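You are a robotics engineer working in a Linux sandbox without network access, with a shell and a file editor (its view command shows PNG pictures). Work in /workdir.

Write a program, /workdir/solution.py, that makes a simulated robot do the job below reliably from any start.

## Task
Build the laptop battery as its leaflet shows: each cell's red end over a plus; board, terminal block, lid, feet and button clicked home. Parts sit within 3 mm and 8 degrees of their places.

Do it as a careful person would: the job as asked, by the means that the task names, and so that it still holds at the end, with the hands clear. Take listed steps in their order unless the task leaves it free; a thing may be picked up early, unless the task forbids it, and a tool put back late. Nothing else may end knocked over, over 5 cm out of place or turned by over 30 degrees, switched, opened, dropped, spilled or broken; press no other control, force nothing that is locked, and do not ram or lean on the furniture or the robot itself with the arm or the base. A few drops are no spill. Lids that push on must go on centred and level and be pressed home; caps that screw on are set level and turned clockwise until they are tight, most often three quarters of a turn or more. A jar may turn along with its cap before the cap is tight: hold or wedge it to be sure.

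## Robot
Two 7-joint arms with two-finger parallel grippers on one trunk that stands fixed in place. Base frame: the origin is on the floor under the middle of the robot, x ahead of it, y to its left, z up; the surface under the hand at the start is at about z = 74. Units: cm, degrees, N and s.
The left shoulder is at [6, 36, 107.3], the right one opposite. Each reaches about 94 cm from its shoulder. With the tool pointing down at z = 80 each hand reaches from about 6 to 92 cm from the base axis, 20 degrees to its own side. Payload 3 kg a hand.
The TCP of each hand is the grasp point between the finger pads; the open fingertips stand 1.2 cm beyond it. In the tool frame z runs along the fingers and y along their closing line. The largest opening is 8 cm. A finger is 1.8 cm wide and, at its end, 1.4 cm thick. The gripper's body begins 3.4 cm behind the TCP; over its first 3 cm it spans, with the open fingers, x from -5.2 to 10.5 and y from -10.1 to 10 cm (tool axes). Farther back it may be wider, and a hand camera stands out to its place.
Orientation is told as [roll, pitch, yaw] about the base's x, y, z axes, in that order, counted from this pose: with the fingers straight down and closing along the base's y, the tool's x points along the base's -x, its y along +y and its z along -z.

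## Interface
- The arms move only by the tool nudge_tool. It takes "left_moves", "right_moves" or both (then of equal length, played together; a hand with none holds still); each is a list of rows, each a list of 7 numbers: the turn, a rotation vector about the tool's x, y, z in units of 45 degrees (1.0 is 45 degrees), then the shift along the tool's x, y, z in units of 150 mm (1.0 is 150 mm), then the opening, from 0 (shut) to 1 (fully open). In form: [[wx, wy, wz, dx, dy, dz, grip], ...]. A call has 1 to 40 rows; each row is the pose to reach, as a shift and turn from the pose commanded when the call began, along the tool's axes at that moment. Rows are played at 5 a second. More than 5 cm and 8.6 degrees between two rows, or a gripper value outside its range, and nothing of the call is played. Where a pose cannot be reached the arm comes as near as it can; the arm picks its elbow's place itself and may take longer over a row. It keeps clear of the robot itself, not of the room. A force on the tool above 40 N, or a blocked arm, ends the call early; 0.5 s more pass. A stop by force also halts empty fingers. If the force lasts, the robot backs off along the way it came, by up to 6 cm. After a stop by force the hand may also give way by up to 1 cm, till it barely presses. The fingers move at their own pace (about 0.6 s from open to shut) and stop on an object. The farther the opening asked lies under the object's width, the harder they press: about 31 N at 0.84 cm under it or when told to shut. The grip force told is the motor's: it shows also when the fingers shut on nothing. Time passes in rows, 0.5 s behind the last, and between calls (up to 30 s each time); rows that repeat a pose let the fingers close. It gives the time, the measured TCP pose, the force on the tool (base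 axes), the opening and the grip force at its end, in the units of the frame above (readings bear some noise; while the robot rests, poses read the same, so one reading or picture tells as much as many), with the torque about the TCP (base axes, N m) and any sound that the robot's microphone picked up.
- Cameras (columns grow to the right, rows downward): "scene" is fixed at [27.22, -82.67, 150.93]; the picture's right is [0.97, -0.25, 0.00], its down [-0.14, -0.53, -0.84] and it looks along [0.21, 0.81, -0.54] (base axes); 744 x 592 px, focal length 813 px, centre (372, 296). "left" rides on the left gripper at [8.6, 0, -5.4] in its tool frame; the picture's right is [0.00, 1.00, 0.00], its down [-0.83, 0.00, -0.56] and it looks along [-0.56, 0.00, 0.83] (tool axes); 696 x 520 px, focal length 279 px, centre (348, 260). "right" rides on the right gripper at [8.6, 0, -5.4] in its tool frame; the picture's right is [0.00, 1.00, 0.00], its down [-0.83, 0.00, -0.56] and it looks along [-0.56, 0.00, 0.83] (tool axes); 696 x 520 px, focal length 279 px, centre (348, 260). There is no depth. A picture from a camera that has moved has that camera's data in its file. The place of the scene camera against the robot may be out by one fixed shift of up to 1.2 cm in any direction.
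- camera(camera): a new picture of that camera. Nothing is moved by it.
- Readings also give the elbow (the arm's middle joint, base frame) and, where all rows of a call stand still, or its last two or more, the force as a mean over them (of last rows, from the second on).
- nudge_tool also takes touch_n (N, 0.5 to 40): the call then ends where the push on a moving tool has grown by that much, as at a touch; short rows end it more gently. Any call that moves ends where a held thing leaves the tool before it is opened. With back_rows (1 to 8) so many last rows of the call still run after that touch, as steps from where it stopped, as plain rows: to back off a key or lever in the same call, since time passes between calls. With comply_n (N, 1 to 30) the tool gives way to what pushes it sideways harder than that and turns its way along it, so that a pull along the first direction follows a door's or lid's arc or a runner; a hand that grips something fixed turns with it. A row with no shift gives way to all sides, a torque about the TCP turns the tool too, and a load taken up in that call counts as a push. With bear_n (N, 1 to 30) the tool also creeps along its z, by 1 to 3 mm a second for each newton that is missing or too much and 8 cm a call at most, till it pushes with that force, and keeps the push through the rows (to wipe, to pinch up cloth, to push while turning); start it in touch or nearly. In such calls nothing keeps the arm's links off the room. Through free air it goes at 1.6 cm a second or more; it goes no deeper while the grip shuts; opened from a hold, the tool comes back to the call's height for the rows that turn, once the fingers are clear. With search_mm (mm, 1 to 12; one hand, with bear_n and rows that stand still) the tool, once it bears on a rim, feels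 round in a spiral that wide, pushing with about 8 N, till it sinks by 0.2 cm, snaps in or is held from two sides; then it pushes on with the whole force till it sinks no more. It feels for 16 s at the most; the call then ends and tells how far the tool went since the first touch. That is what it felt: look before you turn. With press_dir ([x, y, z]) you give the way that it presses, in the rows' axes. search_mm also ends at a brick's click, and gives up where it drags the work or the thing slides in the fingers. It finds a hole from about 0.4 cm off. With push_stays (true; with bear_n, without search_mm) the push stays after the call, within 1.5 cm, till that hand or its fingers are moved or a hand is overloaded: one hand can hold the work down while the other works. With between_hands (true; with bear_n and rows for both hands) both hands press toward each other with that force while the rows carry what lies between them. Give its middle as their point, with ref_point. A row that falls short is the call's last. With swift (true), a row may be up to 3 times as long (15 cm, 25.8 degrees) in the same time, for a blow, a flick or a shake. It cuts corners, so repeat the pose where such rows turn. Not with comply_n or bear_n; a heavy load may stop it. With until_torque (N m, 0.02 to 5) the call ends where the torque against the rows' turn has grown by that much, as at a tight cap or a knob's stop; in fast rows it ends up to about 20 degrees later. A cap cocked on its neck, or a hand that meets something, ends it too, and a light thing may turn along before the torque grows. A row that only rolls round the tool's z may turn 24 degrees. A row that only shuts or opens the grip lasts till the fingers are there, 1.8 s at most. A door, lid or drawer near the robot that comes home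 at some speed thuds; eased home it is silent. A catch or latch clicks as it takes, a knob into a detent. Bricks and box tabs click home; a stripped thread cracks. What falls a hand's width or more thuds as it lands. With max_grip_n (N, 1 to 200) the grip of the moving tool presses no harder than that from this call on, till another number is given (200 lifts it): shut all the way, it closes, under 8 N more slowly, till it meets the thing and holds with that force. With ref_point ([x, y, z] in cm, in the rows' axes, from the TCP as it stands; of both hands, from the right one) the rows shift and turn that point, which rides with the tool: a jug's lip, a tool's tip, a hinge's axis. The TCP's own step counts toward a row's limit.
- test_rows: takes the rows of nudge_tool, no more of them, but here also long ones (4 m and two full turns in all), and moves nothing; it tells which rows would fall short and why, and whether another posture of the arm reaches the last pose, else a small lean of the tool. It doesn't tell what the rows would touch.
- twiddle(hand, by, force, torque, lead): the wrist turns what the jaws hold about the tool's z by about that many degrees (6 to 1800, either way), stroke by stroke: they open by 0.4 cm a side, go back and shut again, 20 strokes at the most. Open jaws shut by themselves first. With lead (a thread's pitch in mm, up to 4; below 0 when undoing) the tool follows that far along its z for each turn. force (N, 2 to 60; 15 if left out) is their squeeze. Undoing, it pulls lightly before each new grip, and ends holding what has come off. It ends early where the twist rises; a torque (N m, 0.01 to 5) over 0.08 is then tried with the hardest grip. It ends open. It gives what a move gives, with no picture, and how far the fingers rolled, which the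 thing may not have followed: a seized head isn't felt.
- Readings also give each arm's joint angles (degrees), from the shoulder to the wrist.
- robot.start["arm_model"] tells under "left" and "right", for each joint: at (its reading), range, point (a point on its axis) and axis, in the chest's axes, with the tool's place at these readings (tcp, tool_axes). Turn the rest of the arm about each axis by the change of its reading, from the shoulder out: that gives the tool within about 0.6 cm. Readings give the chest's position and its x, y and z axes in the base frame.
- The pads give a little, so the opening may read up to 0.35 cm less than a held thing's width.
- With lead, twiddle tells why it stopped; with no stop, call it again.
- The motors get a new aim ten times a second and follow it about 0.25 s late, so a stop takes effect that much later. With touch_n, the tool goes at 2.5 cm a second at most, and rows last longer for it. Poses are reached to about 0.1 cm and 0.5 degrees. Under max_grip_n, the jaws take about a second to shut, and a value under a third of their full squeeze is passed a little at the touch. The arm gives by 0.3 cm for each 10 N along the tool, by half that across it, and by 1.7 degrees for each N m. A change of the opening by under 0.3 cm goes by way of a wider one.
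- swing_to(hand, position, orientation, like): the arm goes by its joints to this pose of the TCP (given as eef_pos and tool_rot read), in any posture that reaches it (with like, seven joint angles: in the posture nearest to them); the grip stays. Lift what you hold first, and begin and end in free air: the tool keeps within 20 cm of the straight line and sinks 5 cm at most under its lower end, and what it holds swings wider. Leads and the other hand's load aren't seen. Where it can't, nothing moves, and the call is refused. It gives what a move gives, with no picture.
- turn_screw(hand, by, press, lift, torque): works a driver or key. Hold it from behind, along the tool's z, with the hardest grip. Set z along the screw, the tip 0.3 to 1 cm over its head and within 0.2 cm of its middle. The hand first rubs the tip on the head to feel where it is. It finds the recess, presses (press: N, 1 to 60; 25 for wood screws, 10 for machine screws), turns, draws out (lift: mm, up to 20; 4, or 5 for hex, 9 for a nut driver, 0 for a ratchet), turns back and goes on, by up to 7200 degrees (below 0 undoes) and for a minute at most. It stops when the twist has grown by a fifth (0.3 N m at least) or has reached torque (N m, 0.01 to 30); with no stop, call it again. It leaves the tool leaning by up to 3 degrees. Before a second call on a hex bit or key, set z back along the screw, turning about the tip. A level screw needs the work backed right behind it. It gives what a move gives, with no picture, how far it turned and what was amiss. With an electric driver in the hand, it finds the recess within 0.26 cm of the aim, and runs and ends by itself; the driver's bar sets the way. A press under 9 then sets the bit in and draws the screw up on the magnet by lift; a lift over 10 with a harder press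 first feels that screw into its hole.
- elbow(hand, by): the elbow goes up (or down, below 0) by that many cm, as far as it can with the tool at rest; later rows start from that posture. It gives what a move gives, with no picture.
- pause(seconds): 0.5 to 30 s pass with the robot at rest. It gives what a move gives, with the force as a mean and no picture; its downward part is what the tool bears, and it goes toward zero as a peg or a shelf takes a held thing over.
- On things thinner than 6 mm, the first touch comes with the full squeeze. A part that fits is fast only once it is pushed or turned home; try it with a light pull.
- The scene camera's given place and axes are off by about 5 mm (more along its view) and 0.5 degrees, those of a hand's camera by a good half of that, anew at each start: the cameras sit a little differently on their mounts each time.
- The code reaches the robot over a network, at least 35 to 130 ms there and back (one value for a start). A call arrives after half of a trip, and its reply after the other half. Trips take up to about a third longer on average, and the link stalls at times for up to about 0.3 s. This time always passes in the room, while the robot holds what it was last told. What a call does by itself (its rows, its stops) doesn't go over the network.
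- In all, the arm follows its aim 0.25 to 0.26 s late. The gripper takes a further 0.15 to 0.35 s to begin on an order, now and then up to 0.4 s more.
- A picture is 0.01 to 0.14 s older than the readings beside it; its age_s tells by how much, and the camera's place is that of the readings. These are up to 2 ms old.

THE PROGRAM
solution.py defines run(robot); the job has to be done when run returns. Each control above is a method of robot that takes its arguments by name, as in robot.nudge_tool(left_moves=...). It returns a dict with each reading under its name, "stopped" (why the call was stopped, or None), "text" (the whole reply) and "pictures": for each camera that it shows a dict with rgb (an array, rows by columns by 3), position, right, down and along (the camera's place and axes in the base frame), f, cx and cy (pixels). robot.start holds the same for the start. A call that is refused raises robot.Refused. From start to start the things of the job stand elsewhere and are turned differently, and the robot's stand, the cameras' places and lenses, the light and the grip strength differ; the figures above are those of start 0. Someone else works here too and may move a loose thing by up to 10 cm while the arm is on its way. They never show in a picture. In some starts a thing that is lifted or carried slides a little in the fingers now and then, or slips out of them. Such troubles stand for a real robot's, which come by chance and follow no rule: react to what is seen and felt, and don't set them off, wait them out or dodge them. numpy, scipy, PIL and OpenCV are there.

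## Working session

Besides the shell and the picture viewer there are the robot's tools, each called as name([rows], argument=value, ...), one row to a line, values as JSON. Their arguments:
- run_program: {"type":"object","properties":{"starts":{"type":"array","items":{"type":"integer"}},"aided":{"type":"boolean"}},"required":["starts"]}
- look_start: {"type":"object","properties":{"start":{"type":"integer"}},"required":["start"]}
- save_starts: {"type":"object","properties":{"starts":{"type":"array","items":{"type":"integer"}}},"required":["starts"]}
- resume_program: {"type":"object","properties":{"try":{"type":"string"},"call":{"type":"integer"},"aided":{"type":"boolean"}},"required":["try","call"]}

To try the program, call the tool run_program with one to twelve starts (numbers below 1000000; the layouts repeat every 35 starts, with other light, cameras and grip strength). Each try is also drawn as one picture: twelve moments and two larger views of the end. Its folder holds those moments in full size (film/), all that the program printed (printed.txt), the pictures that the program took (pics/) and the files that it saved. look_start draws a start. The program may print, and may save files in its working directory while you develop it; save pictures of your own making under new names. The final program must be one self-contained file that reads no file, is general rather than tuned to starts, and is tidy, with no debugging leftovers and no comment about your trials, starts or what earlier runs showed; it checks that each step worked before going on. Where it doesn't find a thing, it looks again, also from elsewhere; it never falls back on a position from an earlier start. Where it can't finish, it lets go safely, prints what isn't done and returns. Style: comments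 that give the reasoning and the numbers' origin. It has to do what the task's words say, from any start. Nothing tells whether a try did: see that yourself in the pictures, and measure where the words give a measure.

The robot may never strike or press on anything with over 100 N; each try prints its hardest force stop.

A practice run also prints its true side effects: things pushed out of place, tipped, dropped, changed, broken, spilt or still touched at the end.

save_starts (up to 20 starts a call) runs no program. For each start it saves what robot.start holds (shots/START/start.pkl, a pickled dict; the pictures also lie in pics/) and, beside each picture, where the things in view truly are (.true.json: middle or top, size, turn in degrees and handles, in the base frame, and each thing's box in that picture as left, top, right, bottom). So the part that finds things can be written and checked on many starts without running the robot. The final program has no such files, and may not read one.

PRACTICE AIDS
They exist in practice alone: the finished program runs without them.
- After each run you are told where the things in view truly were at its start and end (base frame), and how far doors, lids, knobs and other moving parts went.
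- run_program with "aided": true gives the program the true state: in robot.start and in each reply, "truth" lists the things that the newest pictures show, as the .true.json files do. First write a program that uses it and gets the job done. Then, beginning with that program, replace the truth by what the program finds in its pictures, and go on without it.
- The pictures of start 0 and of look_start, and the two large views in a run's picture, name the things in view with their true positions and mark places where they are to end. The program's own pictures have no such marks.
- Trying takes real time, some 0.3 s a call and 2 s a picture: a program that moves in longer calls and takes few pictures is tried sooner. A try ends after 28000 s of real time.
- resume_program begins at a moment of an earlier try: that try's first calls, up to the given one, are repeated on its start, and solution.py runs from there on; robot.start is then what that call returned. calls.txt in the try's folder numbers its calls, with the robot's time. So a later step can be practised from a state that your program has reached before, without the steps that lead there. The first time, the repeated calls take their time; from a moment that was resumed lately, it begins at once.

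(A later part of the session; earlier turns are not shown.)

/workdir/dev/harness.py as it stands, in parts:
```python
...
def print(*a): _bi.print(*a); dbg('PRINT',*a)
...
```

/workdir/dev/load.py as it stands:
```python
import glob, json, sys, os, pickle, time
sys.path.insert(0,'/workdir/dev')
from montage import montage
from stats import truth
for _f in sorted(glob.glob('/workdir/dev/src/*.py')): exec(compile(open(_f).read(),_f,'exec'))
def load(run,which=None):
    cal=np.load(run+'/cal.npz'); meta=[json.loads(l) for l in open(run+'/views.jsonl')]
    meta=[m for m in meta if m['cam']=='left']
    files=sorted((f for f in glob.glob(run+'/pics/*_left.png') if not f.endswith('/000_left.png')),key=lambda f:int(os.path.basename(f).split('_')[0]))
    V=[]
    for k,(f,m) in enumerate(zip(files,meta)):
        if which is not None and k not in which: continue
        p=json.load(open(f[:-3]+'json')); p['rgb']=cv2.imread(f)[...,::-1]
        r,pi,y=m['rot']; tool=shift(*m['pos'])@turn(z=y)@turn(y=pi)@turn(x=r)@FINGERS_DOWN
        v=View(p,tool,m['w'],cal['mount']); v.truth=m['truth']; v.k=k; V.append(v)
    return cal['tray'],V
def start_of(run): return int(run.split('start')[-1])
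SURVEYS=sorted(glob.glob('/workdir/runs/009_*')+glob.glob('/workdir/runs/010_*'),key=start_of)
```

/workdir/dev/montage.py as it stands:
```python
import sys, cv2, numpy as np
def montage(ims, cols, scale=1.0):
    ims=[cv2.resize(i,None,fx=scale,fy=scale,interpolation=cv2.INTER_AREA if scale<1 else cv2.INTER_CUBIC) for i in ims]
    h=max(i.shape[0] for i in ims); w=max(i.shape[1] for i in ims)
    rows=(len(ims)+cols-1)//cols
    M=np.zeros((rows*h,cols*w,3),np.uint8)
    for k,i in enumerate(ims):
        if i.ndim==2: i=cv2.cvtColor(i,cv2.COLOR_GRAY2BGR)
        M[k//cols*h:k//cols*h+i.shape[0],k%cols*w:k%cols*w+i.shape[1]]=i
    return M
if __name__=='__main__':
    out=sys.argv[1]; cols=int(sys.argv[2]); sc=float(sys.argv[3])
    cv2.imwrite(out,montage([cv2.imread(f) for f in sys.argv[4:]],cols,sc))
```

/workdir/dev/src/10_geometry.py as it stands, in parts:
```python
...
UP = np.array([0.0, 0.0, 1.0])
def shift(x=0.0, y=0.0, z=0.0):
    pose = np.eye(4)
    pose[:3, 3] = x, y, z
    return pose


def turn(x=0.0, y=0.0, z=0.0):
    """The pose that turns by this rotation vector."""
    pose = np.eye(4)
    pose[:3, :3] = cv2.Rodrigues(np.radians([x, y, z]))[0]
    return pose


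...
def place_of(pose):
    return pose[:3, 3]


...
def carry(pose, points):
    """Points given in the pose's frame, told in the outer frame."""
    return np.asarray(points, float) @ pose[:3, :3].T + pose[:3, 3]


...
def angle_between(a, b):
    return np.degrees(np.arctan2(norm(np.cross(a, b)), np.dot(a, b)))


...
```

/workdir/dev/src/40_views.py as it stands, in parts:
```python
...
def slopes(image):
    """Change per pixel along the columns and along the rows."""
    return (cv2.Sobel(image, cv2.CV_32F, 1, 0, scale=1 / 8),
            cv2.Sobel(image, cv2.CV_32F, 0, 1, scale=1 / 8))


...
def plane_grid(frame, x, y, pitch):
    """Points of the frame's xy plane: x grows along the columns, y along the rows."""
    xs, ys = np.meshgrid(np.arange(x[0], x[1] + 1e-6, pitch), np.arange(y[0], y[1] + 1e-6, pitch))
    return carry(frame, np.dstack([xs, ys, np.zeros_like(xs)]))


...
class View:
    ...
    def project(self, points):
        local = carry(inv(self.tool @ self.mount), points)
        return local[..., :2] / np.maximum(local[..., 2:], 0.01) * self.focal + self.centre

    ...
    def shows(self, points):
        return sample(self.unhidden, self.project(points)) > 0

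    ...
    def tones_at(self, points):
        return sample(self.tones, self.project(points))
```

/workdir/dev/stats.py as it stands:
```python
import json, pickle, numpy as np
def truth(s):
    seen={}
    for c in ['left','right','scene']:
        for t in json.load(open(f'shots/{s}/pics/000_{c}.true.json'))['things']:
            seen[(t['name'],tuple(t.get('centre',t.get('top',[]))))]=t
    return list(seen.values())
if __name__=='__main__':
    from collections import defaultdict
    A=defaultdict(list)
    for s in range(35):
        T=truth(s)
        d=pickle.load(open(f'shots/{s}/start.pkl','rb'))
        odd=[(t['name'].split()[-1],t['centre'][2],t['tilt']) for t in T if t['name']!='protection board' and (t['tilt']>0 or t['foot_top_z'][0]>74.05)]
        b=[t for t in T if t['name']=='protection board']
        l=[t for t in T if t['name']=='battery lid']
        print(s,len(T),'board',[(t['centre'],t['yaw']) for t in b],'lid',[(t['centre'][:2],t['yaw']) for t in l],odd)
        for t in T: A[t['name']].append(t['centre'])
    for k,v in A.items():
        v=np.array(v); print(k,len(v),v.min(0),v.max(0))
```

View /workdir/out/a.png

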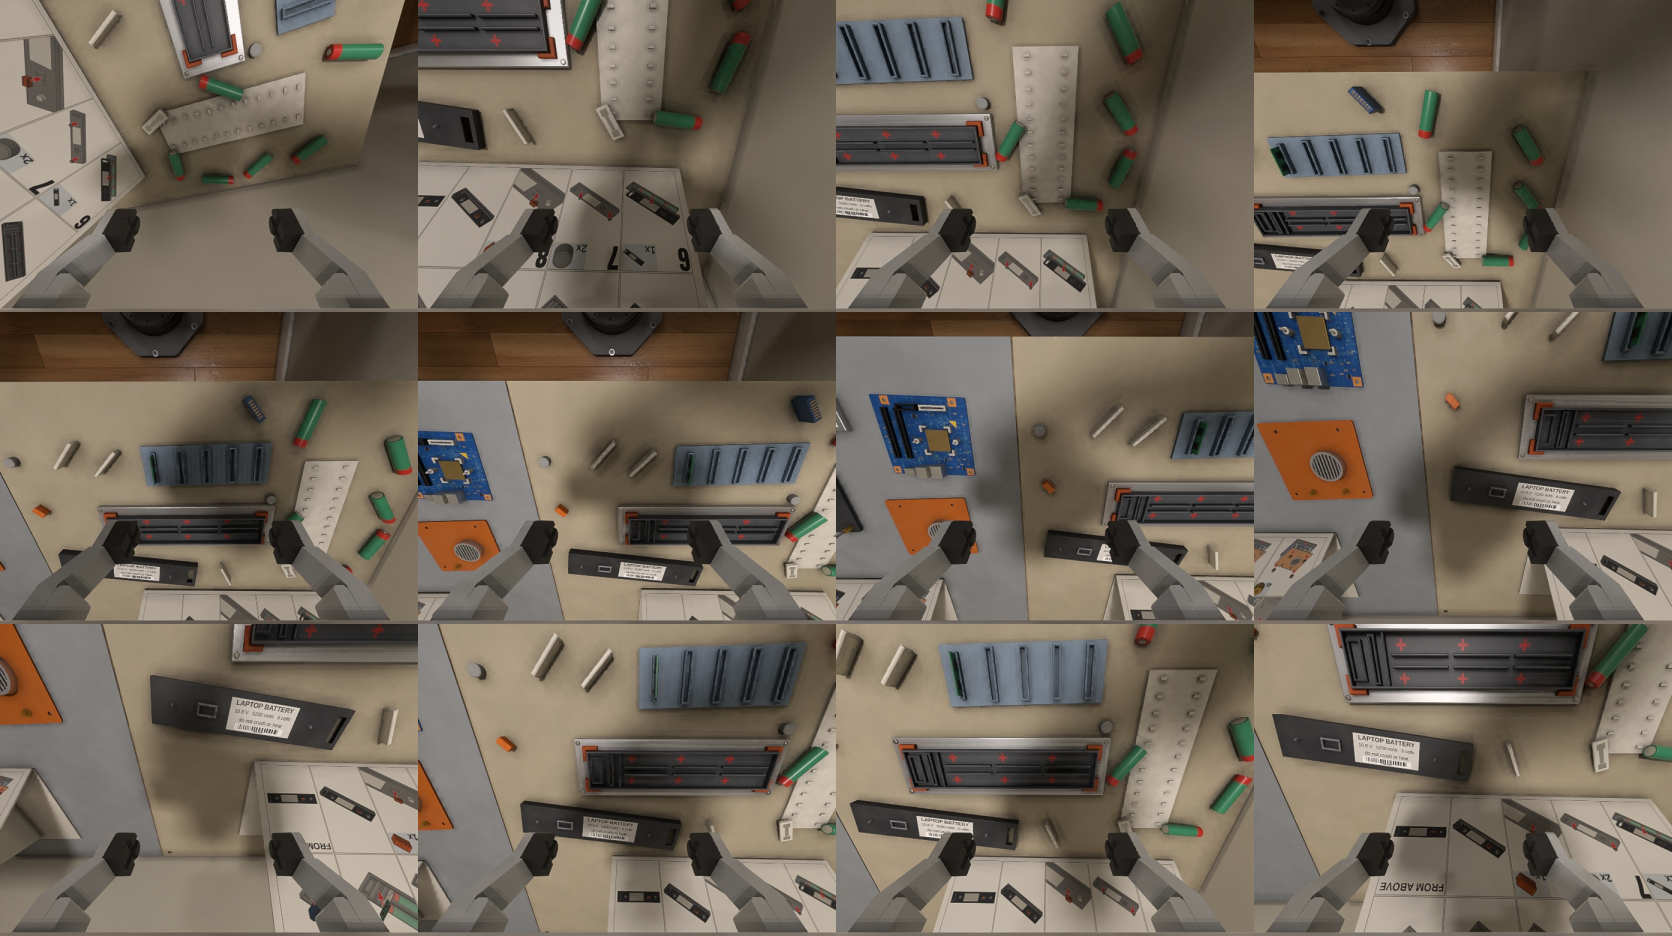

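```bash
cd /workdir && python -c "
exec(open('dev/load.py').read())
for r in ('005','008'):
    S=pickle.load(open(f'runs/{r}_start0/shots.pkl','rb'))
    print(type(S),len(S))
    if isinstance(S,dict): print(list(S.keys()))
    else:
        print([ (s[0] if isinstance(s,(tuple,list)) else list(s.keys())) for s in S][:60])
"; cat dev/base.py dev/geo.py; ls runs/005_start0/pics | wc -l;  ls runs/008_start0/pics | wc -l
```

```text
<class 'list'> 41
[['position', 'right', 'down', 'along', 'f', 'cx', 'cy', 'age_s', 'rgb', 'tag', 'hand', 'reading', 'reply'], ['position', 'right', 'down', 'along', 'f', 'cx', 'cy', 'age_s', 'rgb', 'tag', 'hand', 'reading', 'reply'], ['position', 'right', 'down', 'along', 'f', 'cx', 'cy', 'age_s', 'rgb', 'tag', 'hand', 'reading', 'reply'], ['position', 'right', 'down', 'along', 'f', 'cx', 'cy', 'age_s', 'rgb', 'tag', 'hand', 'reading', 'reply'], ['position', 'right', 'down', 'along', 'f', 'cx', 'cy', 'age_s', 'rgb', 'tag', 'hand', 'reading', 'reply'], ['position', 'right', 'down', 'along', 'f', 'cx', 'cy', 'age_s', 'rgb', 'tag', 'hand', 'reading', 'reply'], ['position', 'right', 'down', 'along', 'f', 'cx', 'cy', 'age_s', 'rgb', 'tag', 'hand', 'reading', 'reply'], ['position', 'right', 'down', 'along', 'f', 'cx', 'cy', 'age_s', 'rgb', 'tag', 'hand', 'reading', 'reply'], ['position', 'right', 'down', 'along', 'f', 'cx', 'cy', 'age_s', 'rgb', 'tag', 'hand', 'reading', 'reply'], ['position', 'right', 'down', 'along', 'f', 'cx', 'cy', 'age_s', 'rgb', 'tag', 'hand', 'reading', 'reply'], ['position', 'right', 'down', 'along', 'f', 'cx', 'cy', 'age_s', 'rgb', 'tag', 'hand', 'reading', 'reply'], ['position', 'right', 'down', 'along', 'f', 'cx', 'cy', 'age_s', 'rgb', 'tag', 'hand', 'reading', 'reply'], ['position', 'right', 'down', 'along', 'f', 'cx',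 'cy', 'age_s', 'rgb', 'tag', 'hand', 'reading', 'reply'], ['position', 'right', 'down', 'along', 'f', 'cx', 'cy', 'age_s', 'rgb', 'tag', 'hand', 'reading', 'reply'], ['position', 'right', 'down', 'along', 'f', 'cx', 'cy', 'age_s', 'rgb', 'tag', 'hand', 'reading', 'reply'], ['position', 'right', 'down', 'along', 'f', 'cx', 'cy', 'age_s', 'rgb', 'tag', 'hand', 'reading', 'reply'], ['position', 'right', 'down', 'along', 'f', 'cx', 'cy', 'age_s', 'rgb', 'tag', 'hand', 'reading', 'reply'], ['position', 'right', 'down', 'along', 'f', 'cx', 'cy', 'age_s', 'rgb', 'tag', 'hand', 'reading', 'reply'], ['position', 'right', 'down', 'along', 'f', 'cx', 'cy', 'age_s', 'rgb', 'tag', 'hand', 'reading', 'reply'], ['position', 'right', 'down', 'along', 'f', 'cx', 'cy', 'age_s', 'rgb', 'tag', 'hand', 'reading', 'reply'], ['position', 'right', 'down', 'along', 'f', 'cx', 'cy', 'age_s', 'rgb', 'tag', 'hand', 'reading', 'reply'], ['position', 'right', 'down', 'along', 'f', 'cx', 'cy', 'age_s', 'rgb', 'tag', 'hand', 'reading', 'reply'], ['position', 'right', 'down', 'along', 'f', 'cx', 'cy', 'age_s', 'rgb', 'tag', 'hand', 'reading', 'reply'], ['position', 'right', 'down', 'along', 'f', 'cx', 'cy', 'age_s', 'rgb', 'tag', 'hand', 'reading', 'reply'], ['position', 'right', 'down', 'along', 'f', 'cx', 'cy', 'age_s', 'rgb', 'tag', 'hand', 'reading', 'reply'], ['position', 'right', 'down', 'along', 'f', 'cx', 'cy', 'age_s', 'rgb', 'tag', 'hand', 'reading', 'reply'], ['position', 'right', 'down', 'along', 'f', 'cx', 'cy', 'age_s', 'rgb', 'tag', 'hand', 'reading', 'reply'], ['position', 'right', 'down', 'along', 'f', 'cx', 'cy', 'age_s', 'rgb', 'tag', 'hand', 'reading', 'reply'], ['position', 'right', 'down', 'along', 'f', 'cx', 'cy', 'age_s', 'rgb', 'tag', 'hand', 'reading', 'reply'], ['position', 'right',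 'down', 'along', 'f', 'cx', 'cy', 'age_s', 'rgb', 'tag', 'hand', 'reading', 'reply'], ['position', 'right', 'down', 'along', 'f', 'cx', 'cy', 'age_s', 'rgb', 'tag', 'hand', 'reading', 'reply'], ['position', 'right', 'down', 'along', 'f', 'cx', 'cy', 'age_s', 'rgb', 'tag', 'hand', 'reading', 'reply'], ['position', 'right', 'down', 'along', 'f', 'cx', 'cy', 'age_s', 'rgb', 'tag', 'hand', 'reading', 'reply'], ['position', 'right', 'down', 'along', 'f', 'cx', 'cy', 'age_s', 'rgb', 'tag', 'hand', 'reading', 'reply'], ['position', 'right', 'down', 'along', 'f', 'cx', 'cy', 'age_s', 'rgb', 'tag', 'hand', 'reading', 'reply'], ['position', 'right', 'down', 'along', 'f', 'cx', 'cy', 'age_s', 'rgb', 'tag', 'hand', 'reading', 'reply'], ['position', 'right', 'down', 'along', 'f', 'cx', 'cy', 'age_s', 'rgb', 'tag', 'hand', 'reading', 'reply'], ['position', 'right', 'down', 'along', 'f', 'cx', 'cy', 'age_s', 'rgb', 'tag', 'hand', 'reading', 'reply'], ['position', 'right', 'down', 'along', 'f', 'cx', 'cy', 'age_s', 'rgb', 'tag', 'hand', 'reading', 'reply'], ['position', 'right', 'down', 'along', 'f', 'cx', 'cy', 'age_s', 'rgb', 'tag', 'hand', 'reading', 'reply'], ['position', 'right', 'down', 'along', 'f', 'cx', 'cy', 'age_s', 'rgb', 'tag', 'hand', 'reading', 'reply']]
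<class 'list'> 81
[['position', 'right', 'down', 'along', 'f', 'cx', 'cy', 'age_s', 'rgb', 'tag', 'hand', 'reading', 'reply'], ['position', 'right', 'down', 'along', 'f', 'cx', 'cy', 'age_s', 'rgb', 'tag', 'hand', 'reading', 'reply'], ['position', 'right', 'down', 'along', 'f', 'cx', 'cy', 'age_s', 'rgb', 'tag', 'hand', 'reading', 'reply'], ['position', 'right', 'down', 'along', 'f', 'cx', 'cy', 'age_s', 'rgb', 'tag', 'hand', 'reading', 'reply'], ['position', 'right', 'down', 'along', 'f', 'cx', 'cy', 'age_s', 'rgb', 'tag', 'hand', 'reading', 'reply'], ['position', 'right', 'down', 'along', 'f', 'cx', 'cy', 'age_s', 'rgb', 'tag', 'hand', 'reading', 'reply'], ['position', 'right', 'down', 'along', 'f', 'cx', 'cy', 'age_s', 'rgb', 'tag', 'hand', 'reading', 'reply'], ['position', 'right', 'down', 'along', 'f', 'cx', 'cy', 'age_s', 'rgb', 'tag', 'hand', 'reading', 'reply'], ['position', 'right', 'down', 'along', 'f', 'cx', 'cy', 'age_s', 'rgb', 'tag', 'hand', 'reading', 'reply'], ['position', 'right', 'down', 'along', 'f', 'cx', 'cy', 'age_s', 'rgb', 'tag', 'hand', 'reading', 'reply'], ['position', 'right', 'down', 'along', 'f', 'cx', 'cy', 'age_s', 'rgb', 'tag', 'hand', 'reading', 'reply'], ['position', 'right', 'down', 'along', 'f', 'cx', 'cy', 'age_s', 'rgb', 'tag', 'hand', 'reading', 'reply'], ['position', 'right', 'down', 'along', 'f', 'cx', 'cy', 'age_s', 'rgb', 'tag', 'hand', 'reading', 'reply'], ['position', 'right', 'down', 'along', 'f', 'cx', 'cy', 'age_s', 'rgb', 'tag', 'hand', 'reading', 'reply'], ['position', 'right', 'down', 'along', 'f', 'cx', 'cy', 'age_s', 'rgb', 'tag', 'hand', 'reading', 'reply'], ['position', 'right', 'down', 'along', 'f', 'cx', 'cy', 'age_s', 'rgb', 'tag', 'hand', 'reading', 'reply'], ['position', 'right', 'down', 'along', 'f', 'cx', 'cy',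 'age_s', 'rgb', 'tag', 'hand', 'reading', 'reply'], ['position', 'right', 'down', 'along', 'f', 'cx', 'cy', 'age_s', 'rgb', 'tag', 'hand', 'reading', 'reply'], ['position', 'right', 'down', 'along', 'f', 'cx', 'cy', 'age_s', 'rgb', 'tag', 'hand', 'reading', 'reply'], ['position', 'right', 'down', 'along', 'f', 'cx', 'cy', 'age_s', 'rgb', 'tag', 'hand', 'reading', 'reply'], ['position', 'right', 'down', 'along', 'f', 'cx', 'cy', 'age_s', 'rgb', 'tag', 'hand', 'reading', 'reply'], ['position', 'right', 'down', 'along', 'f', 'cx', 'cy', 'age_s', 'rgb', 'tag', 'hand', 'reading', 'reply'], ['position', 'right', 'down', 'along', 'f', 'cx', 'cy', 'age_s', 'rgb', 'tag', 'hand', 'reading', 'reply'], ['position', 'right', 'down', 'along', 'f', 'cx', 'cy', 'age_s', 'rgb', 'tag', 'hand', 'reading', 'reply'], ['position', 'right', 'down', 'along', 'f', 'cx', 'cy', 'age_s', 'rgb', 'tag', 'hand', 'reading', 'reply'], ['position', 'right', 'down', 'along', 'f', 'cx', 'cy', 'age_s', 'rgb', 'tag', 'hand', 'reading', 'reply'], ['position', 'right', 'down', 'along', 'f', 'cx', 'cy', 'age_s', 'rgb', 'tag', 'hand', 'reading', 'reply'], ['position', 'right', 'down', 'along', 'f', 'cx', 'cy', 'age_s', 'rgb', 'tag', 'hand', 'reading', 'reply'], ['position', 'right', 'down', 'along', 'f', 'cx', 'cy', 'age_s', 'rgb', 'tag', 'hand', 'reading', 'reply'], ['position', 'right', 'down', 'along', 'f', 'cx', 'cy', 'age_s', 'rgb', 'tag', 'hand', 'reading', 'reply'], ['position', 'right', 'down', 'along', 'f', 'cx', 'cy', 'age_s', 'rgb', 'tag', 'hand', 'reading', 'reply'], ['position', 'right', 'down', 'along', 'f', 'cx', 'cy', 'age_s', 'rgb', 'tag', 'hand', 'reading', 'reply'], ['position', 'right', 'down', 'along', 'f', 'cx', 'cy', 'age_s', 'rgb', 'tag', 'hand', 'reading', 'reply'], ['position', 'right',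 'down', 'along', 'f', 'cx', 'cy', 'age_s', 'rgb', 'tag', 'hand', 'reading', 'reply'], ['position', 'right', 'down', 'along', 'f', 'cx', 'cy', 'age_s', 'rgb', 'tag', 'hand', 'reading', 'reply'], ['position', 'right', 'down', 'along', 'f', 'cx', 'cy', 'age_s', 'rgb', 'tag', 'hand', 'reading', 'reply'], ['position', 'right', 'down', 'along', 'f', 'cx', 'cy', 'age_s', 'rgb', 'tag', 'hand', 'reading', 'reply'], ['position', 'right', 'down', 'along', 'f', 'cx', 'cy', 'age_s', 'rgb', 'tag', 'hand', 'reading', 'reply'], ['position', 'right', 'down', 'along', 'f', 'cx', 'cy', 'age_s', 'rgb', 'tag', 'hand', 'reading', 'reply'], ['position', 'right', 'down', 'along', 'f', 'cx', 'cy', 'age_s', 'rgb', 'tag', 'hand', 'reading', 'reply'], ['position', 'right', 'down', 'along', 'f', 'cx', 'cy', 'age_s', 'rgb', 'tag', 'hand', 'reading', 'reply'], ['position', 'right', 'down', 'along', 'f', 'cx', 'cy', 'age_s', 'rgb', 'tag', 'hand', 'reading', 'reply'], ['position', 'right', 'down', 'along', 'f', 'cx', 'cy', 'age_s', 'rgb', 'tag', 'hand', 'reading', 'reply'], ['position', 'right', 'down', 'along', 'f', 'cx', 'cy', 'age_s', 'rgb', 'tag', 'hand', 'reading', 'reply'], ['position', 'right', 'down', 'along', 'f', 'cx', 'cy', 'age_s', 'rgb', 'tag', 'hand', 'reading', 'reply'], ['position', 'right', 'down', 'along', 'f', 'cx', 'cy', 'age_s', 'rgb', 'tag', 'hand', 'reading', 'reply'], ['position', 'right', 'down', 'along', 'f', 'cx', 'cy', 'age_s', 'rgb', 'tag', 'hand', 'reading', 'reply'], ['position', 'right', 'down', 'along', 'f', 'cx', 'cy', 'age_s', 'rgb', 'tag', 'hand', 'reading', 'reply'], ['position', 'right', 'down', 'along', 'f', 'cx', 'cy', 'age_s', 'rgb', 'tag', 'hand', 'reading', 'reply'], ['position', 'right', 'down', 'along', 'f', 'cx', 'cy', 'age_s', 'rgb', 'tag', 'hand', 'reading',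 'reply'], ['position', 'right', 'down', 'along', 'f', 'cx', 'cy', 'age_s', 'rgb', 'tag', 'hand', 'reading', 'reply'], ['position', 'right', 'down', 'along', 'f', 'cx', 'cy', 'age_s', 'rgb', 'tag', 'hand', 'reading', 'reply'], ['position', 'right', 'down', 'along', 'f', 'cx', 'cy', 'age_s', 'rgb', 'tag', 'hand', 'reading', 'reply'], ['position', 'right', 'down', 'along', 'f', 'cx', 'cy', 'age_s', 'rgb', 'tag', 'hand', 'reading', 'reply'], ['position', 'right', 'down', 'along', 'f', 'cx', 'cy', 'age_s', 'rgb', 'tag', 'hand', 'reading', 'reply'], ['position', 'right', 'down', 'along', 'f', 'cx', 'cy', 'age_s', 'rgb', 'tag', 'hand', 'reading', 'reply'], ['position', 'right', 'down', 'along', 'f', 'cx', 'cy', 'age_s', 'rgb', 'tag', 'hand', 'reading', 'reply'], ['position', 'right', 'down', 'along', 'f', 'cx', 'cy', 'age_s', 'rgb', 'tag', 'hand', 'reading', 'reply'], ['position', 'right', 'down', 'along', 'f', 'cx', 'cy', 'age_s', 'rgb', 'tag', 'hand', 'reading', 'reply'], ['position', 'right', 'down', 'along', 'f', 'cx', 'cy', 'age_s', 'rgb', 'tag', 'hand', 'reading', 'reply']]
import numpy as np, cv2, json, pickle
from scipy.spatial.transform import Rotation as Rot
R0=np.diag([-1.,1.,-1.])
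VERB=True; LOG=open('log.txt','w')
def rot_of(rpy): return Rot.from_euler('xyz',rpy,degrees=True).as_matrix()@R0
def rpy_of(R): return Rot.from_matrix(R@R0).as_euler('xyz',degrees=True)
class Arm:
    def __init__(s,robot,hand):
        s.r=robot; s.h=hand; s.last=robot.start
        s.p=np.array(s.last[hand+'_eef_pos'],float); s.R=rot_of(s.last[hand+'_tool_rot']); s.g=min(1,s.last[hand+'_width']/8)
    def get(s,k): return np.array(s.last[s.h+'_'+k])
    def rows(s,p,R,g,step=4.5,ang=8.0):
        d=s.R.T@(p-s.p); w=Rot.from_matrix(s.R.T@R).as_rotvec(degrees=True)
        n=int(max(1,np.ceil(np.linalg.norm(d)/step),np.ceil(np.linalg.norm(w)/ang)))
        return [list(w*k/n/45)+list(d*k/n/15)+[g] for k in range(1,n+1)]
    def move(s,p=None,rpy=None,g=None,step=4.5,hold=0,R=None,**kw):
        p=s.p if p is None else np.array(p,float)
        if R is None: R=s.R if rpy is None else rot_of(rpy)
        g=s.g if g is None else g
        rows=s.rows(p,R,g,step); rows+= [rows[-1]]*hold
        s.last=s.r.nudge_tool(**{s.h+'_moves':[[float(x) for x in r] for r in rows]},**kw)
        s.p,s.R,s.g=p,R,g
        if s.last['stopped'] or 'bear_n' in kw or 'commanded pose' in s.last['text'] or np.linalg.norm(s.get('eef_pos')-p)>1.2 or np.linalg.norm(rot_of(s.get('tool_rot'))-R)>.05:
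            s.p=s.get('eef_pos'); s.R=rot_of(s.get('tool_rot'))
        if VERB: print(s.h,'to',p.round(2),rpy_of(R).round(1),kw,'->',s.get('eef_pos'),s.get('tool_rot'),'F',s.get('contact_force'),'w',s.get('width'),s.get('finger_force'),s.last['stopped'],{k:v for k,v in s.last.items() if not k.startswith(('left','right','chest')) and k not in ('stopped','text','truth','pictures')},file=LOG,flush=True)
        return s.last
    def cam_at(s,c,rpy):
        R=rot_of(rpy); return s.move(np.array(c)-R@np.array([8.6,0,-5.4]),rpy)
SHOTS=[]
def snap(arm,tag=''):
    r=arm.r.camera(camera=arm.h); p=dict(r['pictures'][arm.h])
    p['tag']=tag; p['hand']=arm.h; p['reading']={k:v for k,v in arm.last.items() if k not in('pictures','text')}; p['reply']={k:v for k,v in r.items() if k!='pictures'}
    SHOTS.append(p); return p
def dump(): pickle.dump(SHOTS,open('shots.pkl','wb'))
def note(*a): print(*a,file=LOG,flush=True)
def wrap(a): return (a+180)%360-180
C=np.array([63.756,20.48,0])
def T(u,v,z): return C+[v,-u,z]
def pick(L,p,yaw,w,z,N=30,pitch=0):
    rpy=rpy_of(Rot.from_euler('y',pitch,degrees=True).as_matrix()@rot_of([0,0,yaw]))
    y0=L.get('tool_rot')[2]
    if abs(y0-yaw)>170: L.move(None,[0,0,(y0+yaw)/2])
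    L.move([p[0],p[1],80.5],rpy,g=min(1,(w+1.2)/8)); snap(L,'pre')
    L.move([p[0],p[1],z],step=1)
    L.move(g=0,hold=2,max_grip_n=N)
    L.move([p[0],p[1],81],step=1.5); snap(L,'held')
def place(L,p,yaw,bear,dw=.6,search=None):
    y0=L.get('tool_rot')[2]
    if abs(y0-yaw)>170: L.move(None,[0,0,(y0+yaw)/2])
    L.move([p[0],p[1],max(81,p[2]+2)],[0,0,yaw])
    L.move(p+[0,0,1.2],step=1); snap(L,'over')
    L.move(p-[0,0,.2],step=.15,touch_n=4)
    if bear:
        r=L.move(hold=8,bear_n=bear,**({'search_mm':search} if search else {}))
        note([l for l in r['text'].split('\n') if not l.startswith(('left_','right_','chest'))])
    snap(L,'in')
    L.move(g=(L.get('width')+dw)/8,hold=1)
    L.move([p[0],p[1],82],step=1.5); s=snap(L,'after')
    note([(t['name'],t['centre'],t['yaw'],t['tilt']) for t in s['reply']['truth'] if np.hypot(*(np.array(t['centre'])-p)[:2])<1.5])
import pickle, numpy as np, cv2, sys
from scipy.spatial.transform import Rotation as Rot
from montage import montage
R0=np.diag([-1.,1.,-1.])
def rot_of(rpy): return Rot.from_euler('xyz',rpy,degrees=True).as_matrix()@R0
def cam(p,d=np.zeros(6)):
    C=np.c_[p['right'],p['down'],p['along']]
    return p['position']+C@d[:3], C@Rot.from_rotvec(d[3:6],degrees=True).as_matrix()
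def proj(p,X,d=np.zeros(6)):
    o,C=cam(p,d); Y=(np.asarray(X,float)-o)@C
    return Y[...,:2]/Y[...,2:]*p['f']+[p['cx']-.5,p['cy']-.5]
def crop(p,X,r,sc,d=np.zeros(6),gam=0.7):
    u,v=proj(p,X,d); M=np.array([[-sc,0,sc*u+r*sc],[0,-sc,sc*v+r*sc]])
    im=cv2.warpAffine(p['rgb'][...,::-1],M,(int(2*r*sc),int(2*r*sc)),flags=cv2.INTER_CUBIC)
    return (255*(im/255.)**gam).astype(np.uint8)
def ortho(p,c,yaw,w,h,res,d=np.zeros(6),axes=None):
    a=np.radians(yaw); ex=np.array([np.cos(a),np.sin(a),0]); ey=np.array([-np.sin(a),np.cos(a),0])
    if axes is not None: ex,ey=axes
    xs=np.arange(-w/2,w/2+1e-6,res); ys=np.arange(h/2,-h/2-1e-6,-res)
    X=np.array(c)+xs[None,:,None]*ex+ys[:,None,None]*ey
    uv=proj(p,X,d).astype(np.float32)
    return cv2.remap(p['rgb'],uv[...,0],uv[...,1],cv2.INTER_CUBIC),X
def grid(im,w,h,res,x0=0,y0=0,step=1):
    im=np.ascontiguousarray(im)
    for x in np.arange(np.ceil(x0-w/2),x0+w/2,step):
        u=int(round((x-x0+w/2)/res)); cv2.line(im,(u,0),(u,8),(0,255,255),1); cv2.putText(im,'%g'%x,(u-6,20),0,.35,(0,255,255),1)
    for y in np.arange(np.ceil(y0-h/2),y0+h/2,step):
        v=int(round((h/2-y+y0)/res)); cv2.line(im,(0,v),(8,v),(0,255,255),1); cv2.putText(im,'%g'%y,(10,v+4),0,.35,(0,255,255),1)
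    return im
def bright(im,pc=90):
    im=im.astype(float); return (np.clip(im/np.percentile(im,pc),0,1)**.8*255).astype(np.uint8)[...,::-1]
88
168
```

```bash
cd /workdir && python -c "
exec(open('dev/load.py').read())
S=pickle.load(open('runs/008_start0/shots.pkl','rb'))
print(' '.join('%d:%s'%(i,s['tag']) for i,s in enumerate(S)))
idx=[i for i,s in enumerate(S) if s['tag']=='over']
ims=[S[i]['rgb'][200:480,168:528,::-1] for i in idx]
cv2.imwrite('out/a.png',montage(ims,5,0.95))
"
```

```text
0:pre 1:held 2:over 3:in 4:after 5:pre 6:held 7:over 8:in 9:after 10:pre 11:held 12:over 13:in 14:after 15:pre 16:held 17:over 18:in 19:after 20:pre 21:held 22:over 23:in 24:after 25:pre 26:held 27:over 28:in 29:after 30:pre 31:held 32:over 33:in 34:after 35:pre 36:held 37:over 38:in 39:after 40:pre 41:held 42:over 43:in 44:after 45:pre 46:held 47:over 48:in 49:after 50:pre 51:held 52:over 53:in 54:after 55:pre 56:held 57:over 58:in 59:after 60:pre 61:held 62:over 63:in 64:after 65:pre 66:held 67:over 68:in 69:after 70:pre 71:held 72:over 73:in 74:after 75:pre 76:held 77:over 78:in 79:after 80:end
```

View /workdir/out/a.png

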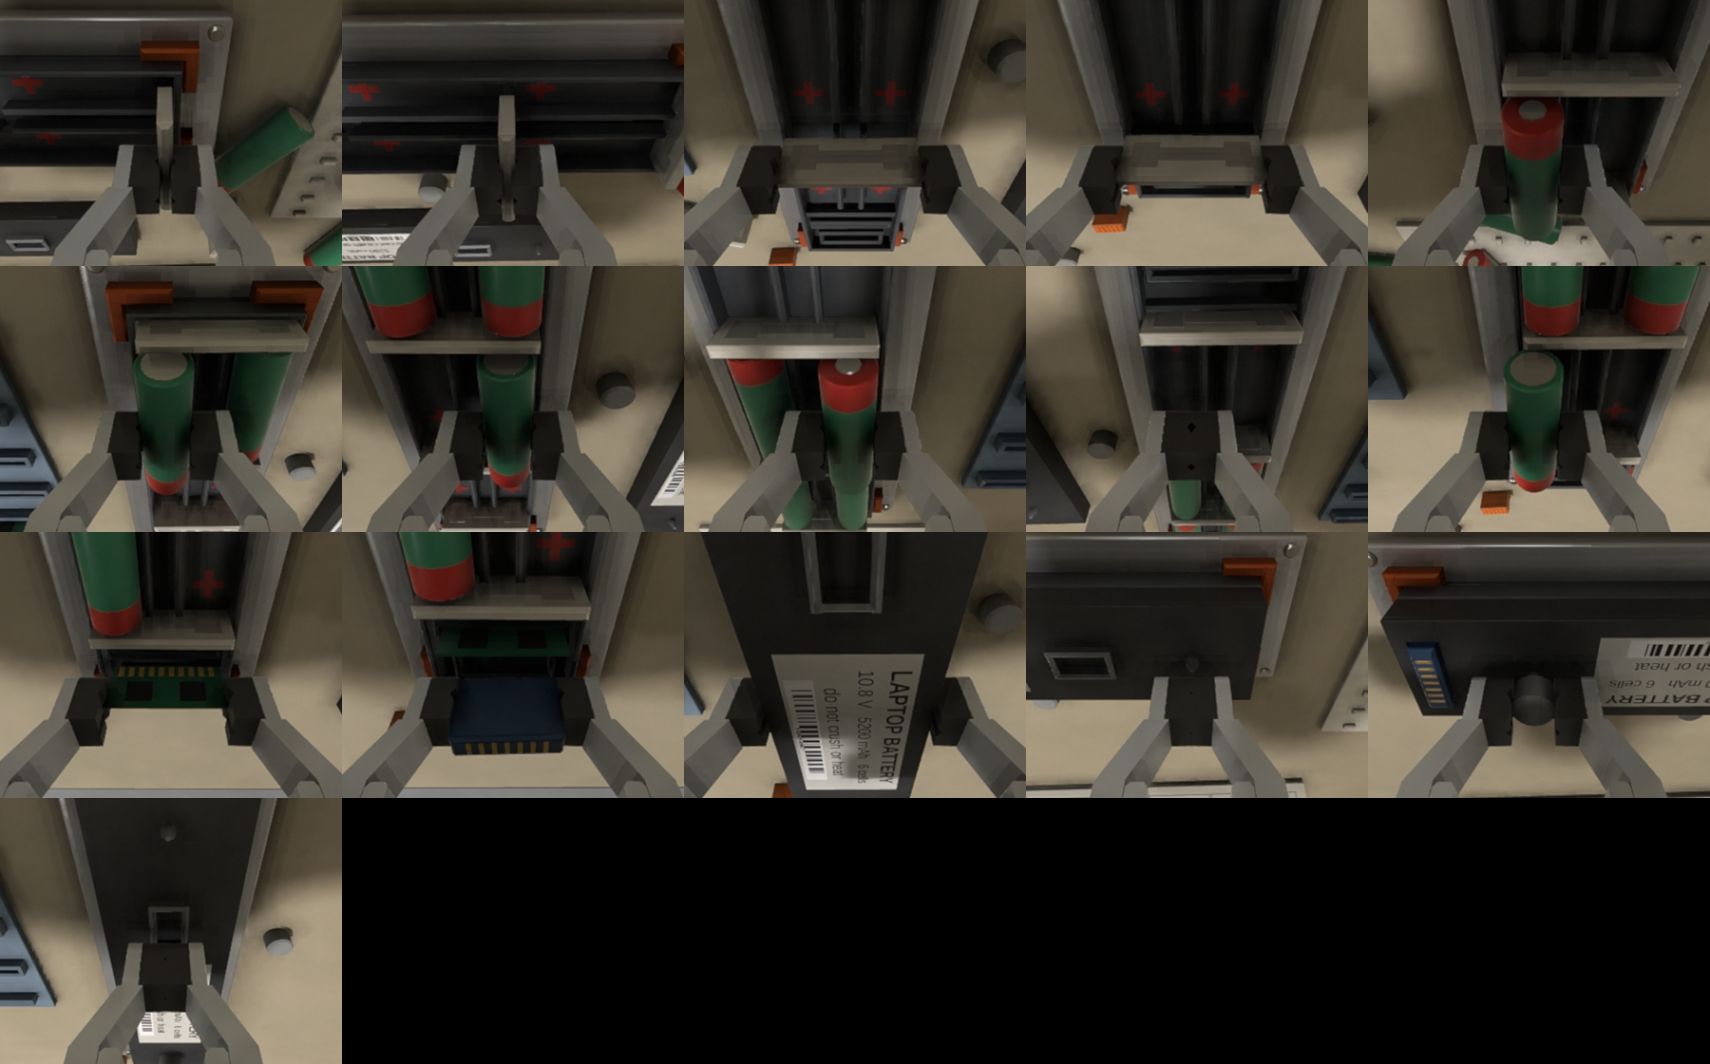

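```bash
cd /workdir && python -c "
exec(open('dev/load.py').read())
S=pickle.load(open('runs/008_start0/shots.pkl','rb'))
idx=[i for i,s in enumerate(S) if s['tag']=='pre']
ims=[(255*(S[i]['rgb'][190:370,248:448,::-1]/255.)**0.7).astype(np.uint8) for i in idx]
cv2.imwrite('out/a.png',montage(ims,6,1.4))
# crops of the small parts in the survey views of several starts
out=[]
for run in SURVEYS:
    tray,V=load(run); s=start_of(run)
    for t in truth(s):
        if t['name'] in ('contact plate','battery foot'):
            c=np.array(t['centre'])
            vs=sorted([v for v in V if v.shows(c+np.array([[2,2,0],[-2,-2,0],[2,-2,0],[-2,2,0]])).all()],key=lambda v:norm(v.eye-c))
            if not vs: print('unseen',s,t); continue
            v=vs[0]; p=v.project(c)
            out.append(cv2.getRectSubPix(np.ascontiguousarray(v.rgb[...,::-1]),(100,100),tuple(map(float,p))))
cv2.imwrite('out/b.png',montage(out,12,1.4))
"
```

```text
(no output)
```

View /workdir/out/a.png

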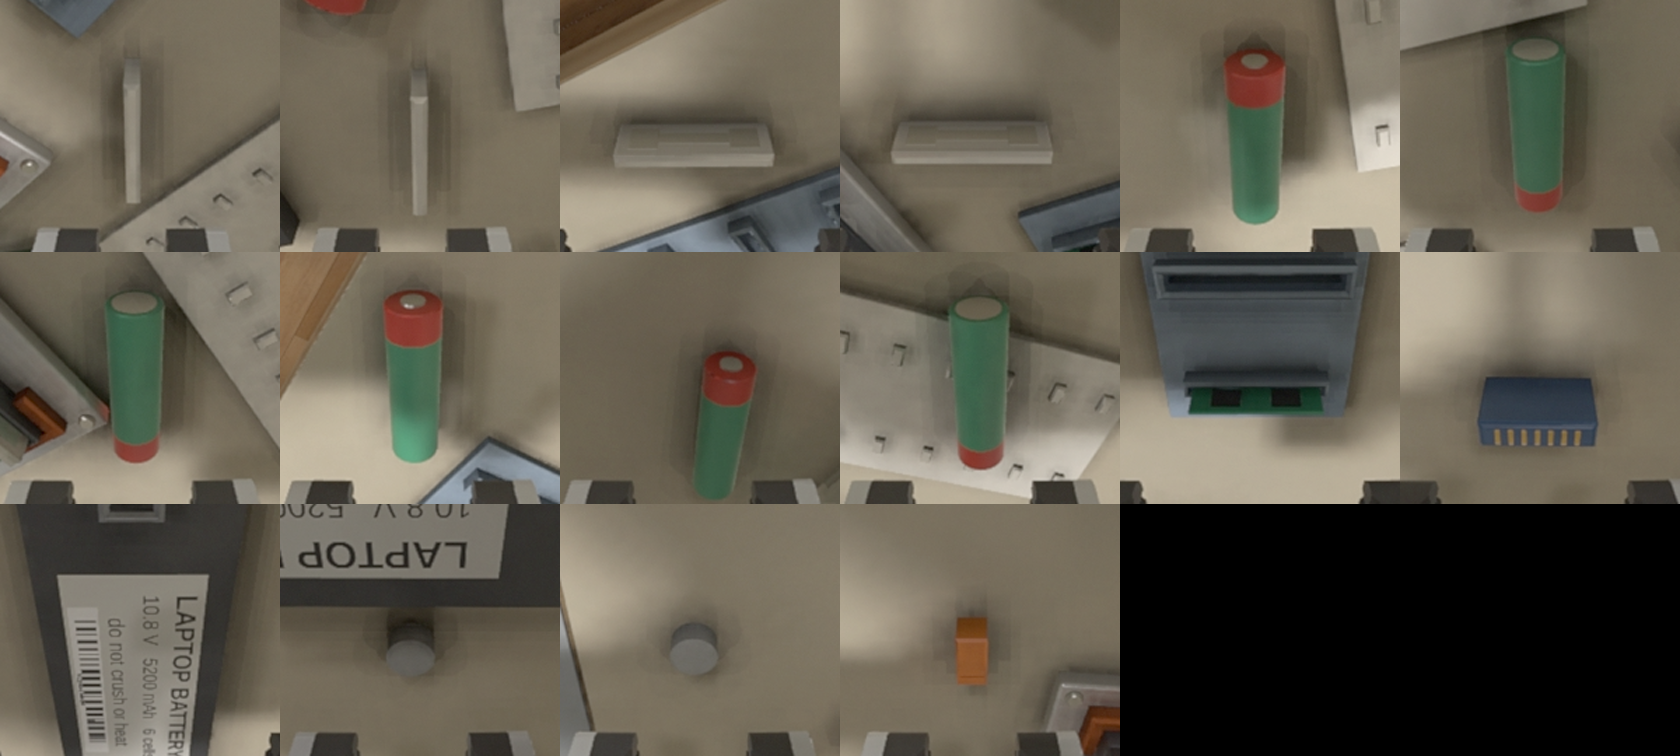

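View /workdir/out/b.png

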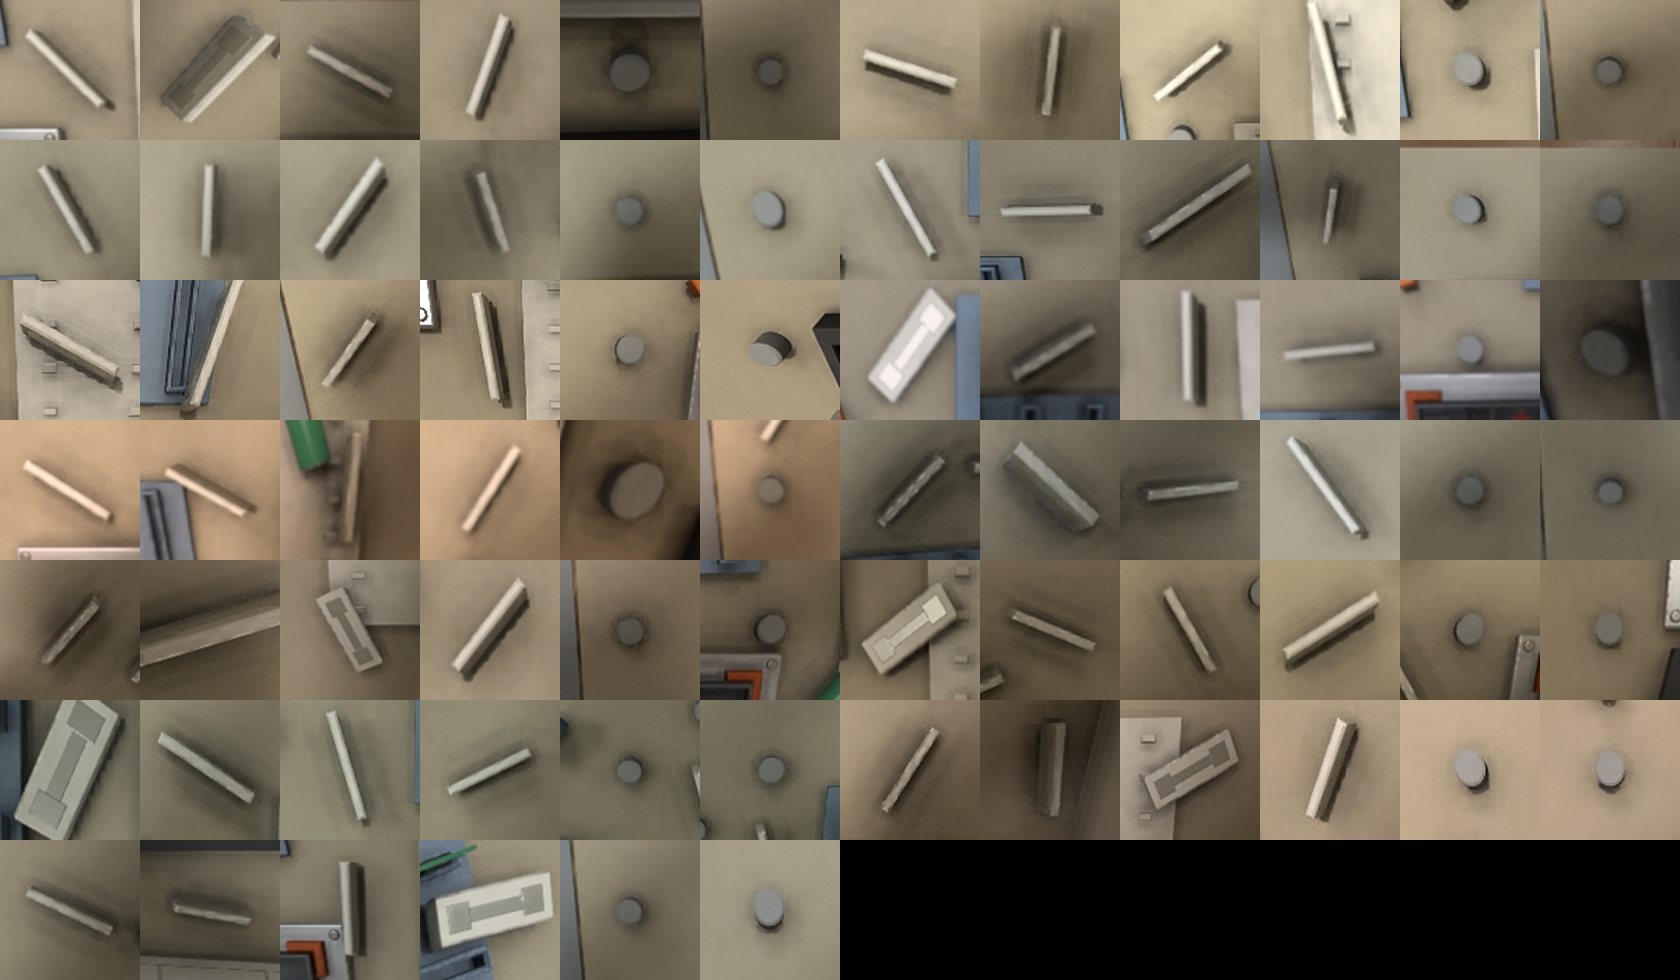

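```bash
cd /workdir && cat > dev/t_col.py <<'E'
exec(open('dev/load.py').read())
from collections import defaultdict
A=defaultdict(list)
for run in SURVEYS:
    tray,V=load(run); s=start_of(run)
    g=plane_grid(tray,(-35,28),(-22,15),1.0).reshape(-1,3)
    T=np.concatenate([v.tones_at(g)[v.shows(g)] for v in V]); tab=np.median(T,0)
    print(s,place_of(tray).round(1),'table',tab.round(2),'iqr',(np.percentile(T,75,axis=0)-np.percentile(T,25,axis=0)).round(3),'f',V[0].focal, 'noise',np.median(abs(slopes(V[11].tones)[0][150:300]),axis=(0,1)).round(4))
    def add(name,p):
        for v in V:
            if v.shows(p[None])[0] and angle_between(v.eye-p,UP)<45: A[name].append(v.tones_at(p[None])[0]-tab)
    for t in truth(s):
        P=shift(*t['centre'])@turn(z=t['yaw']); n=t['name'].split()[-1]
        if n=='cell': add('green',carry(P,(-0.5,0,0))); add('red',carry(P,(2.7,0,0.8)))
        elif n=='lid': add('lid',carry(P,(-9,1.5,0.4))); add('label',carry(P,(5.7,0,0.4)))
        elif n=='block': add(n,carry(P,(0,1.6,0.8)))
        elif n=='plate': add(n,carry(P,(0,0,0.95 if t['tilt']<20 else 0)))
        elif n=='board': add(n,carry(P,(0,0,0.8)))
        else: add(n,carry(P,(0,0,t['size'][2]/2)))
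        if n=='board': add('stand',carry(P,(-2,0,-0.9)))
    add('rest',carry(tray,(-24.5,-8,.3))); add('jig',carry(tray,(0,-3.8,.8))); add('mat',carry(tray,(34,-5,0))); add('tray',carry(tray,(-3,1.7,1.1)))
    for q in ((-38,-20,0),(-38,15,0),(25,-22,0)): add('table',carry(tray,q))
    for q in ((-47,-15,0),(-47,10,0)): add('wall',carry(tray,q))
    add('leaflet',carry(tray,(-3,25,0)))
for k,v in A.items():
    v=np.array(v); print('%8s'%k,len(v),*[np.percentile(v[:,i],(5,25,50,75,95)).round(2) for i in range(3)])
E
python dev/t_col.py
```

```text
0 [63.7 20.5 74. ] table [ 4.69  0.08 -0.17] iqr [0.696 0.063 0.131] f 279.2 noise [0.0043 0.0017 0.0019]
1 [58.7 15.6 74. ] table [ 4.92  0.07 -0.17] iqr [0.64  0.058 0.119] f 279.2 noise [0.0033 0.0014 0.0016]
2 [58.7 15.5 74. ] table [ 4.76  0.05 -0.15] iqr [0.648 0.064 0.138] f 279.2 noise [0.0038 0.0016 0.0018]
3 [68.7 15.5 74. ] table [ 4.73  0.05 -0.13] iqr [0.606 0.064 0.138] f 279.2 noise [0.004  0.0017 0.0019]
5 [58.7 15.6 74. ] table [ 4.78  0.1  -0.19] iqr [0.625 0.057 0.117] f 279.2 noise [0.0032 0.0016 0.0018]
8 [48.7 15.5 74. ] table [ 4.68  0.06 -0.11] iqr [0.663 0.058 0.128] f 279.2 noise [0.0043 0.0018 0.002 ]
9 [63.7 20.6 74. ] table [ 4.8   0.17 -0.22] iqr [0.677 0.054 0.119] f 279.2 noise [0.004  0.0014 0.0017]
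10 [68.7 20.5 74. ] table [ 4.75  0.03 -0.11] iqr [0.685 0.067 0.144] f 279.2 noise [0.004  0.0015 0.0017]
12 [63.7 20.5 74. ] table [ 4.65  0.1  -0.17] iqr [0.696 0.063 0.136] f 279.2 noise [0.0039 0.0017 0.0019]
17 [48.7 35.5 74. ] table [ 4.48  0.1  -0.22] iqr [0.642 0.066 0.141] f 279.2 noise [0.0034 0.0018 0.0021]
21 [73.7 15.5 74.1] table [ 4.72  0.03 -0.17] iqr [0.541 0.064 0.132] f 279.2 noise [0.0035 0.0017 0.0018]
25 [63.7 15.5 74. ] table [ 4.71  0.11 -0.17] iqr [0.671 0.062 0.132] f 279.2 noise [0.0038 0.0017 0.002 ]
31 [68.7 25.5 74. ] table [ 4.67  0.05 -0.15] iqr [0.674 0.065 0.142] f 279.2 noise [0.0028 0.0016 0.0018]
   green 312 [-0.65 -0.5  -0.3  -0.13  0.07] [-0.74 -0.68 -0.63 -0.57 -0.41] [-0.19 -0.16 -0.15 -0.12 -0.04]
     red 286 [-0.91 -0.78 -0.65 -0.44 -0.02] [0.66 0.94 0.98 1.03 1.07] [-0.06 -0.03 -0.02  0.01  0.1 ]
   plate 249 [-0.03  0.15  0.44  0.57  0.68] [-0.05 -0.04 -0.03 -0.03 -0.01] [0.02 0.04 0.07 0.08 0.09]
   board 102 [-0.88 -0.66 -0.34 -0.11  0.1 ] [-0.71 -0.59 -0.52 -0.44 -0.29] [-0.18 -0.11 -0.06 -0.    0.05]
   stand 122 [-0.57 -0.29 -0.02  0.09  0.18] [-0.18 -0.17 -0.17 -0.16 -0.15] [0.2  0.23 0.24 0.25 0.25]
   block 63 [-0.86 -0.68 -0.48 -0.26 -0.02] [-0.36 -0.32 -0.28 -0.24 -0.04] [0.17 0.35 0.39 0.43 0.45]
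     lid 77 [-0.99 -0.82 -0.63 -0.56 -0.48] [-0.07 -0.06 -0.06 -0.05 -0.04] [0.09 0.12 0.14 0.15 0.16]
   label 82 [0.11 0.29 0.52 0.61 0.66] [-0.05 -0.05 -0.05 -0.04 -0.03] [0.06 0.08 0.1  0.11 0.12]
    foot 142 [-0.35 -0.16  0.17  0.29  0.37] [-0.07 -0.06 -0.06 -0.05 -0.04] [0.07 0.09 0.12 0.13 0.14]
  button 63 [-0.62 -0.44 -0.12 -0.01  0.14] [0.47 0.52 0.56 0.57 0.59] [-0.73 -0.65 -0.6  -0.46 -0.32]
    rest 71 [-0.09  0.04  0.21  0.43  0.52] [-0.04 -0.03 -0.02 -0.01 -0.  ] [0.   0.02 0.05 0.07 0.08]
     jig 133 [-0.32 -0.12  0.03  0.43  0.83] [-0.08 -0.06 -0.06 -0.04 -0.03] [0.08 0.09 0.12 0.15 0.17]
     mat 27 [-0.23 -0.14  0.13  0.25  0.36] [-0.09 -0.08 -0.08 -0.07 -0.06] [0.12 0.13 0.15 0.16 0.16]
    tray 159 [-1.05 -0.85 -0.57 -0.4  -0.17] [-0.09 -0.08 -0.07 -0.07 -0.05] [0.1  0.14 0.16 0.17 0.18]
   table 64 [-0.41 -0.13  0.29  0.39  0.42] [-0.    0.    0.01  0.02  0.03] [-0.06 -0.04 -0.01  0.    0.01]
    wall 21 [-0.42 -0.24 -0.07  0.    0.21] [-0.02 -0.02 -0.01 -0.    0.01] [-0.04  0.    0.02  0.03  0.04]
 leaflet 14 [-0.63 -0.06 -0.01  0.07  0.26] [-0.03 -0.03 -0.02 -0.02 -0.02] [0.03 0.03 0.05 0.06 0.08]
```

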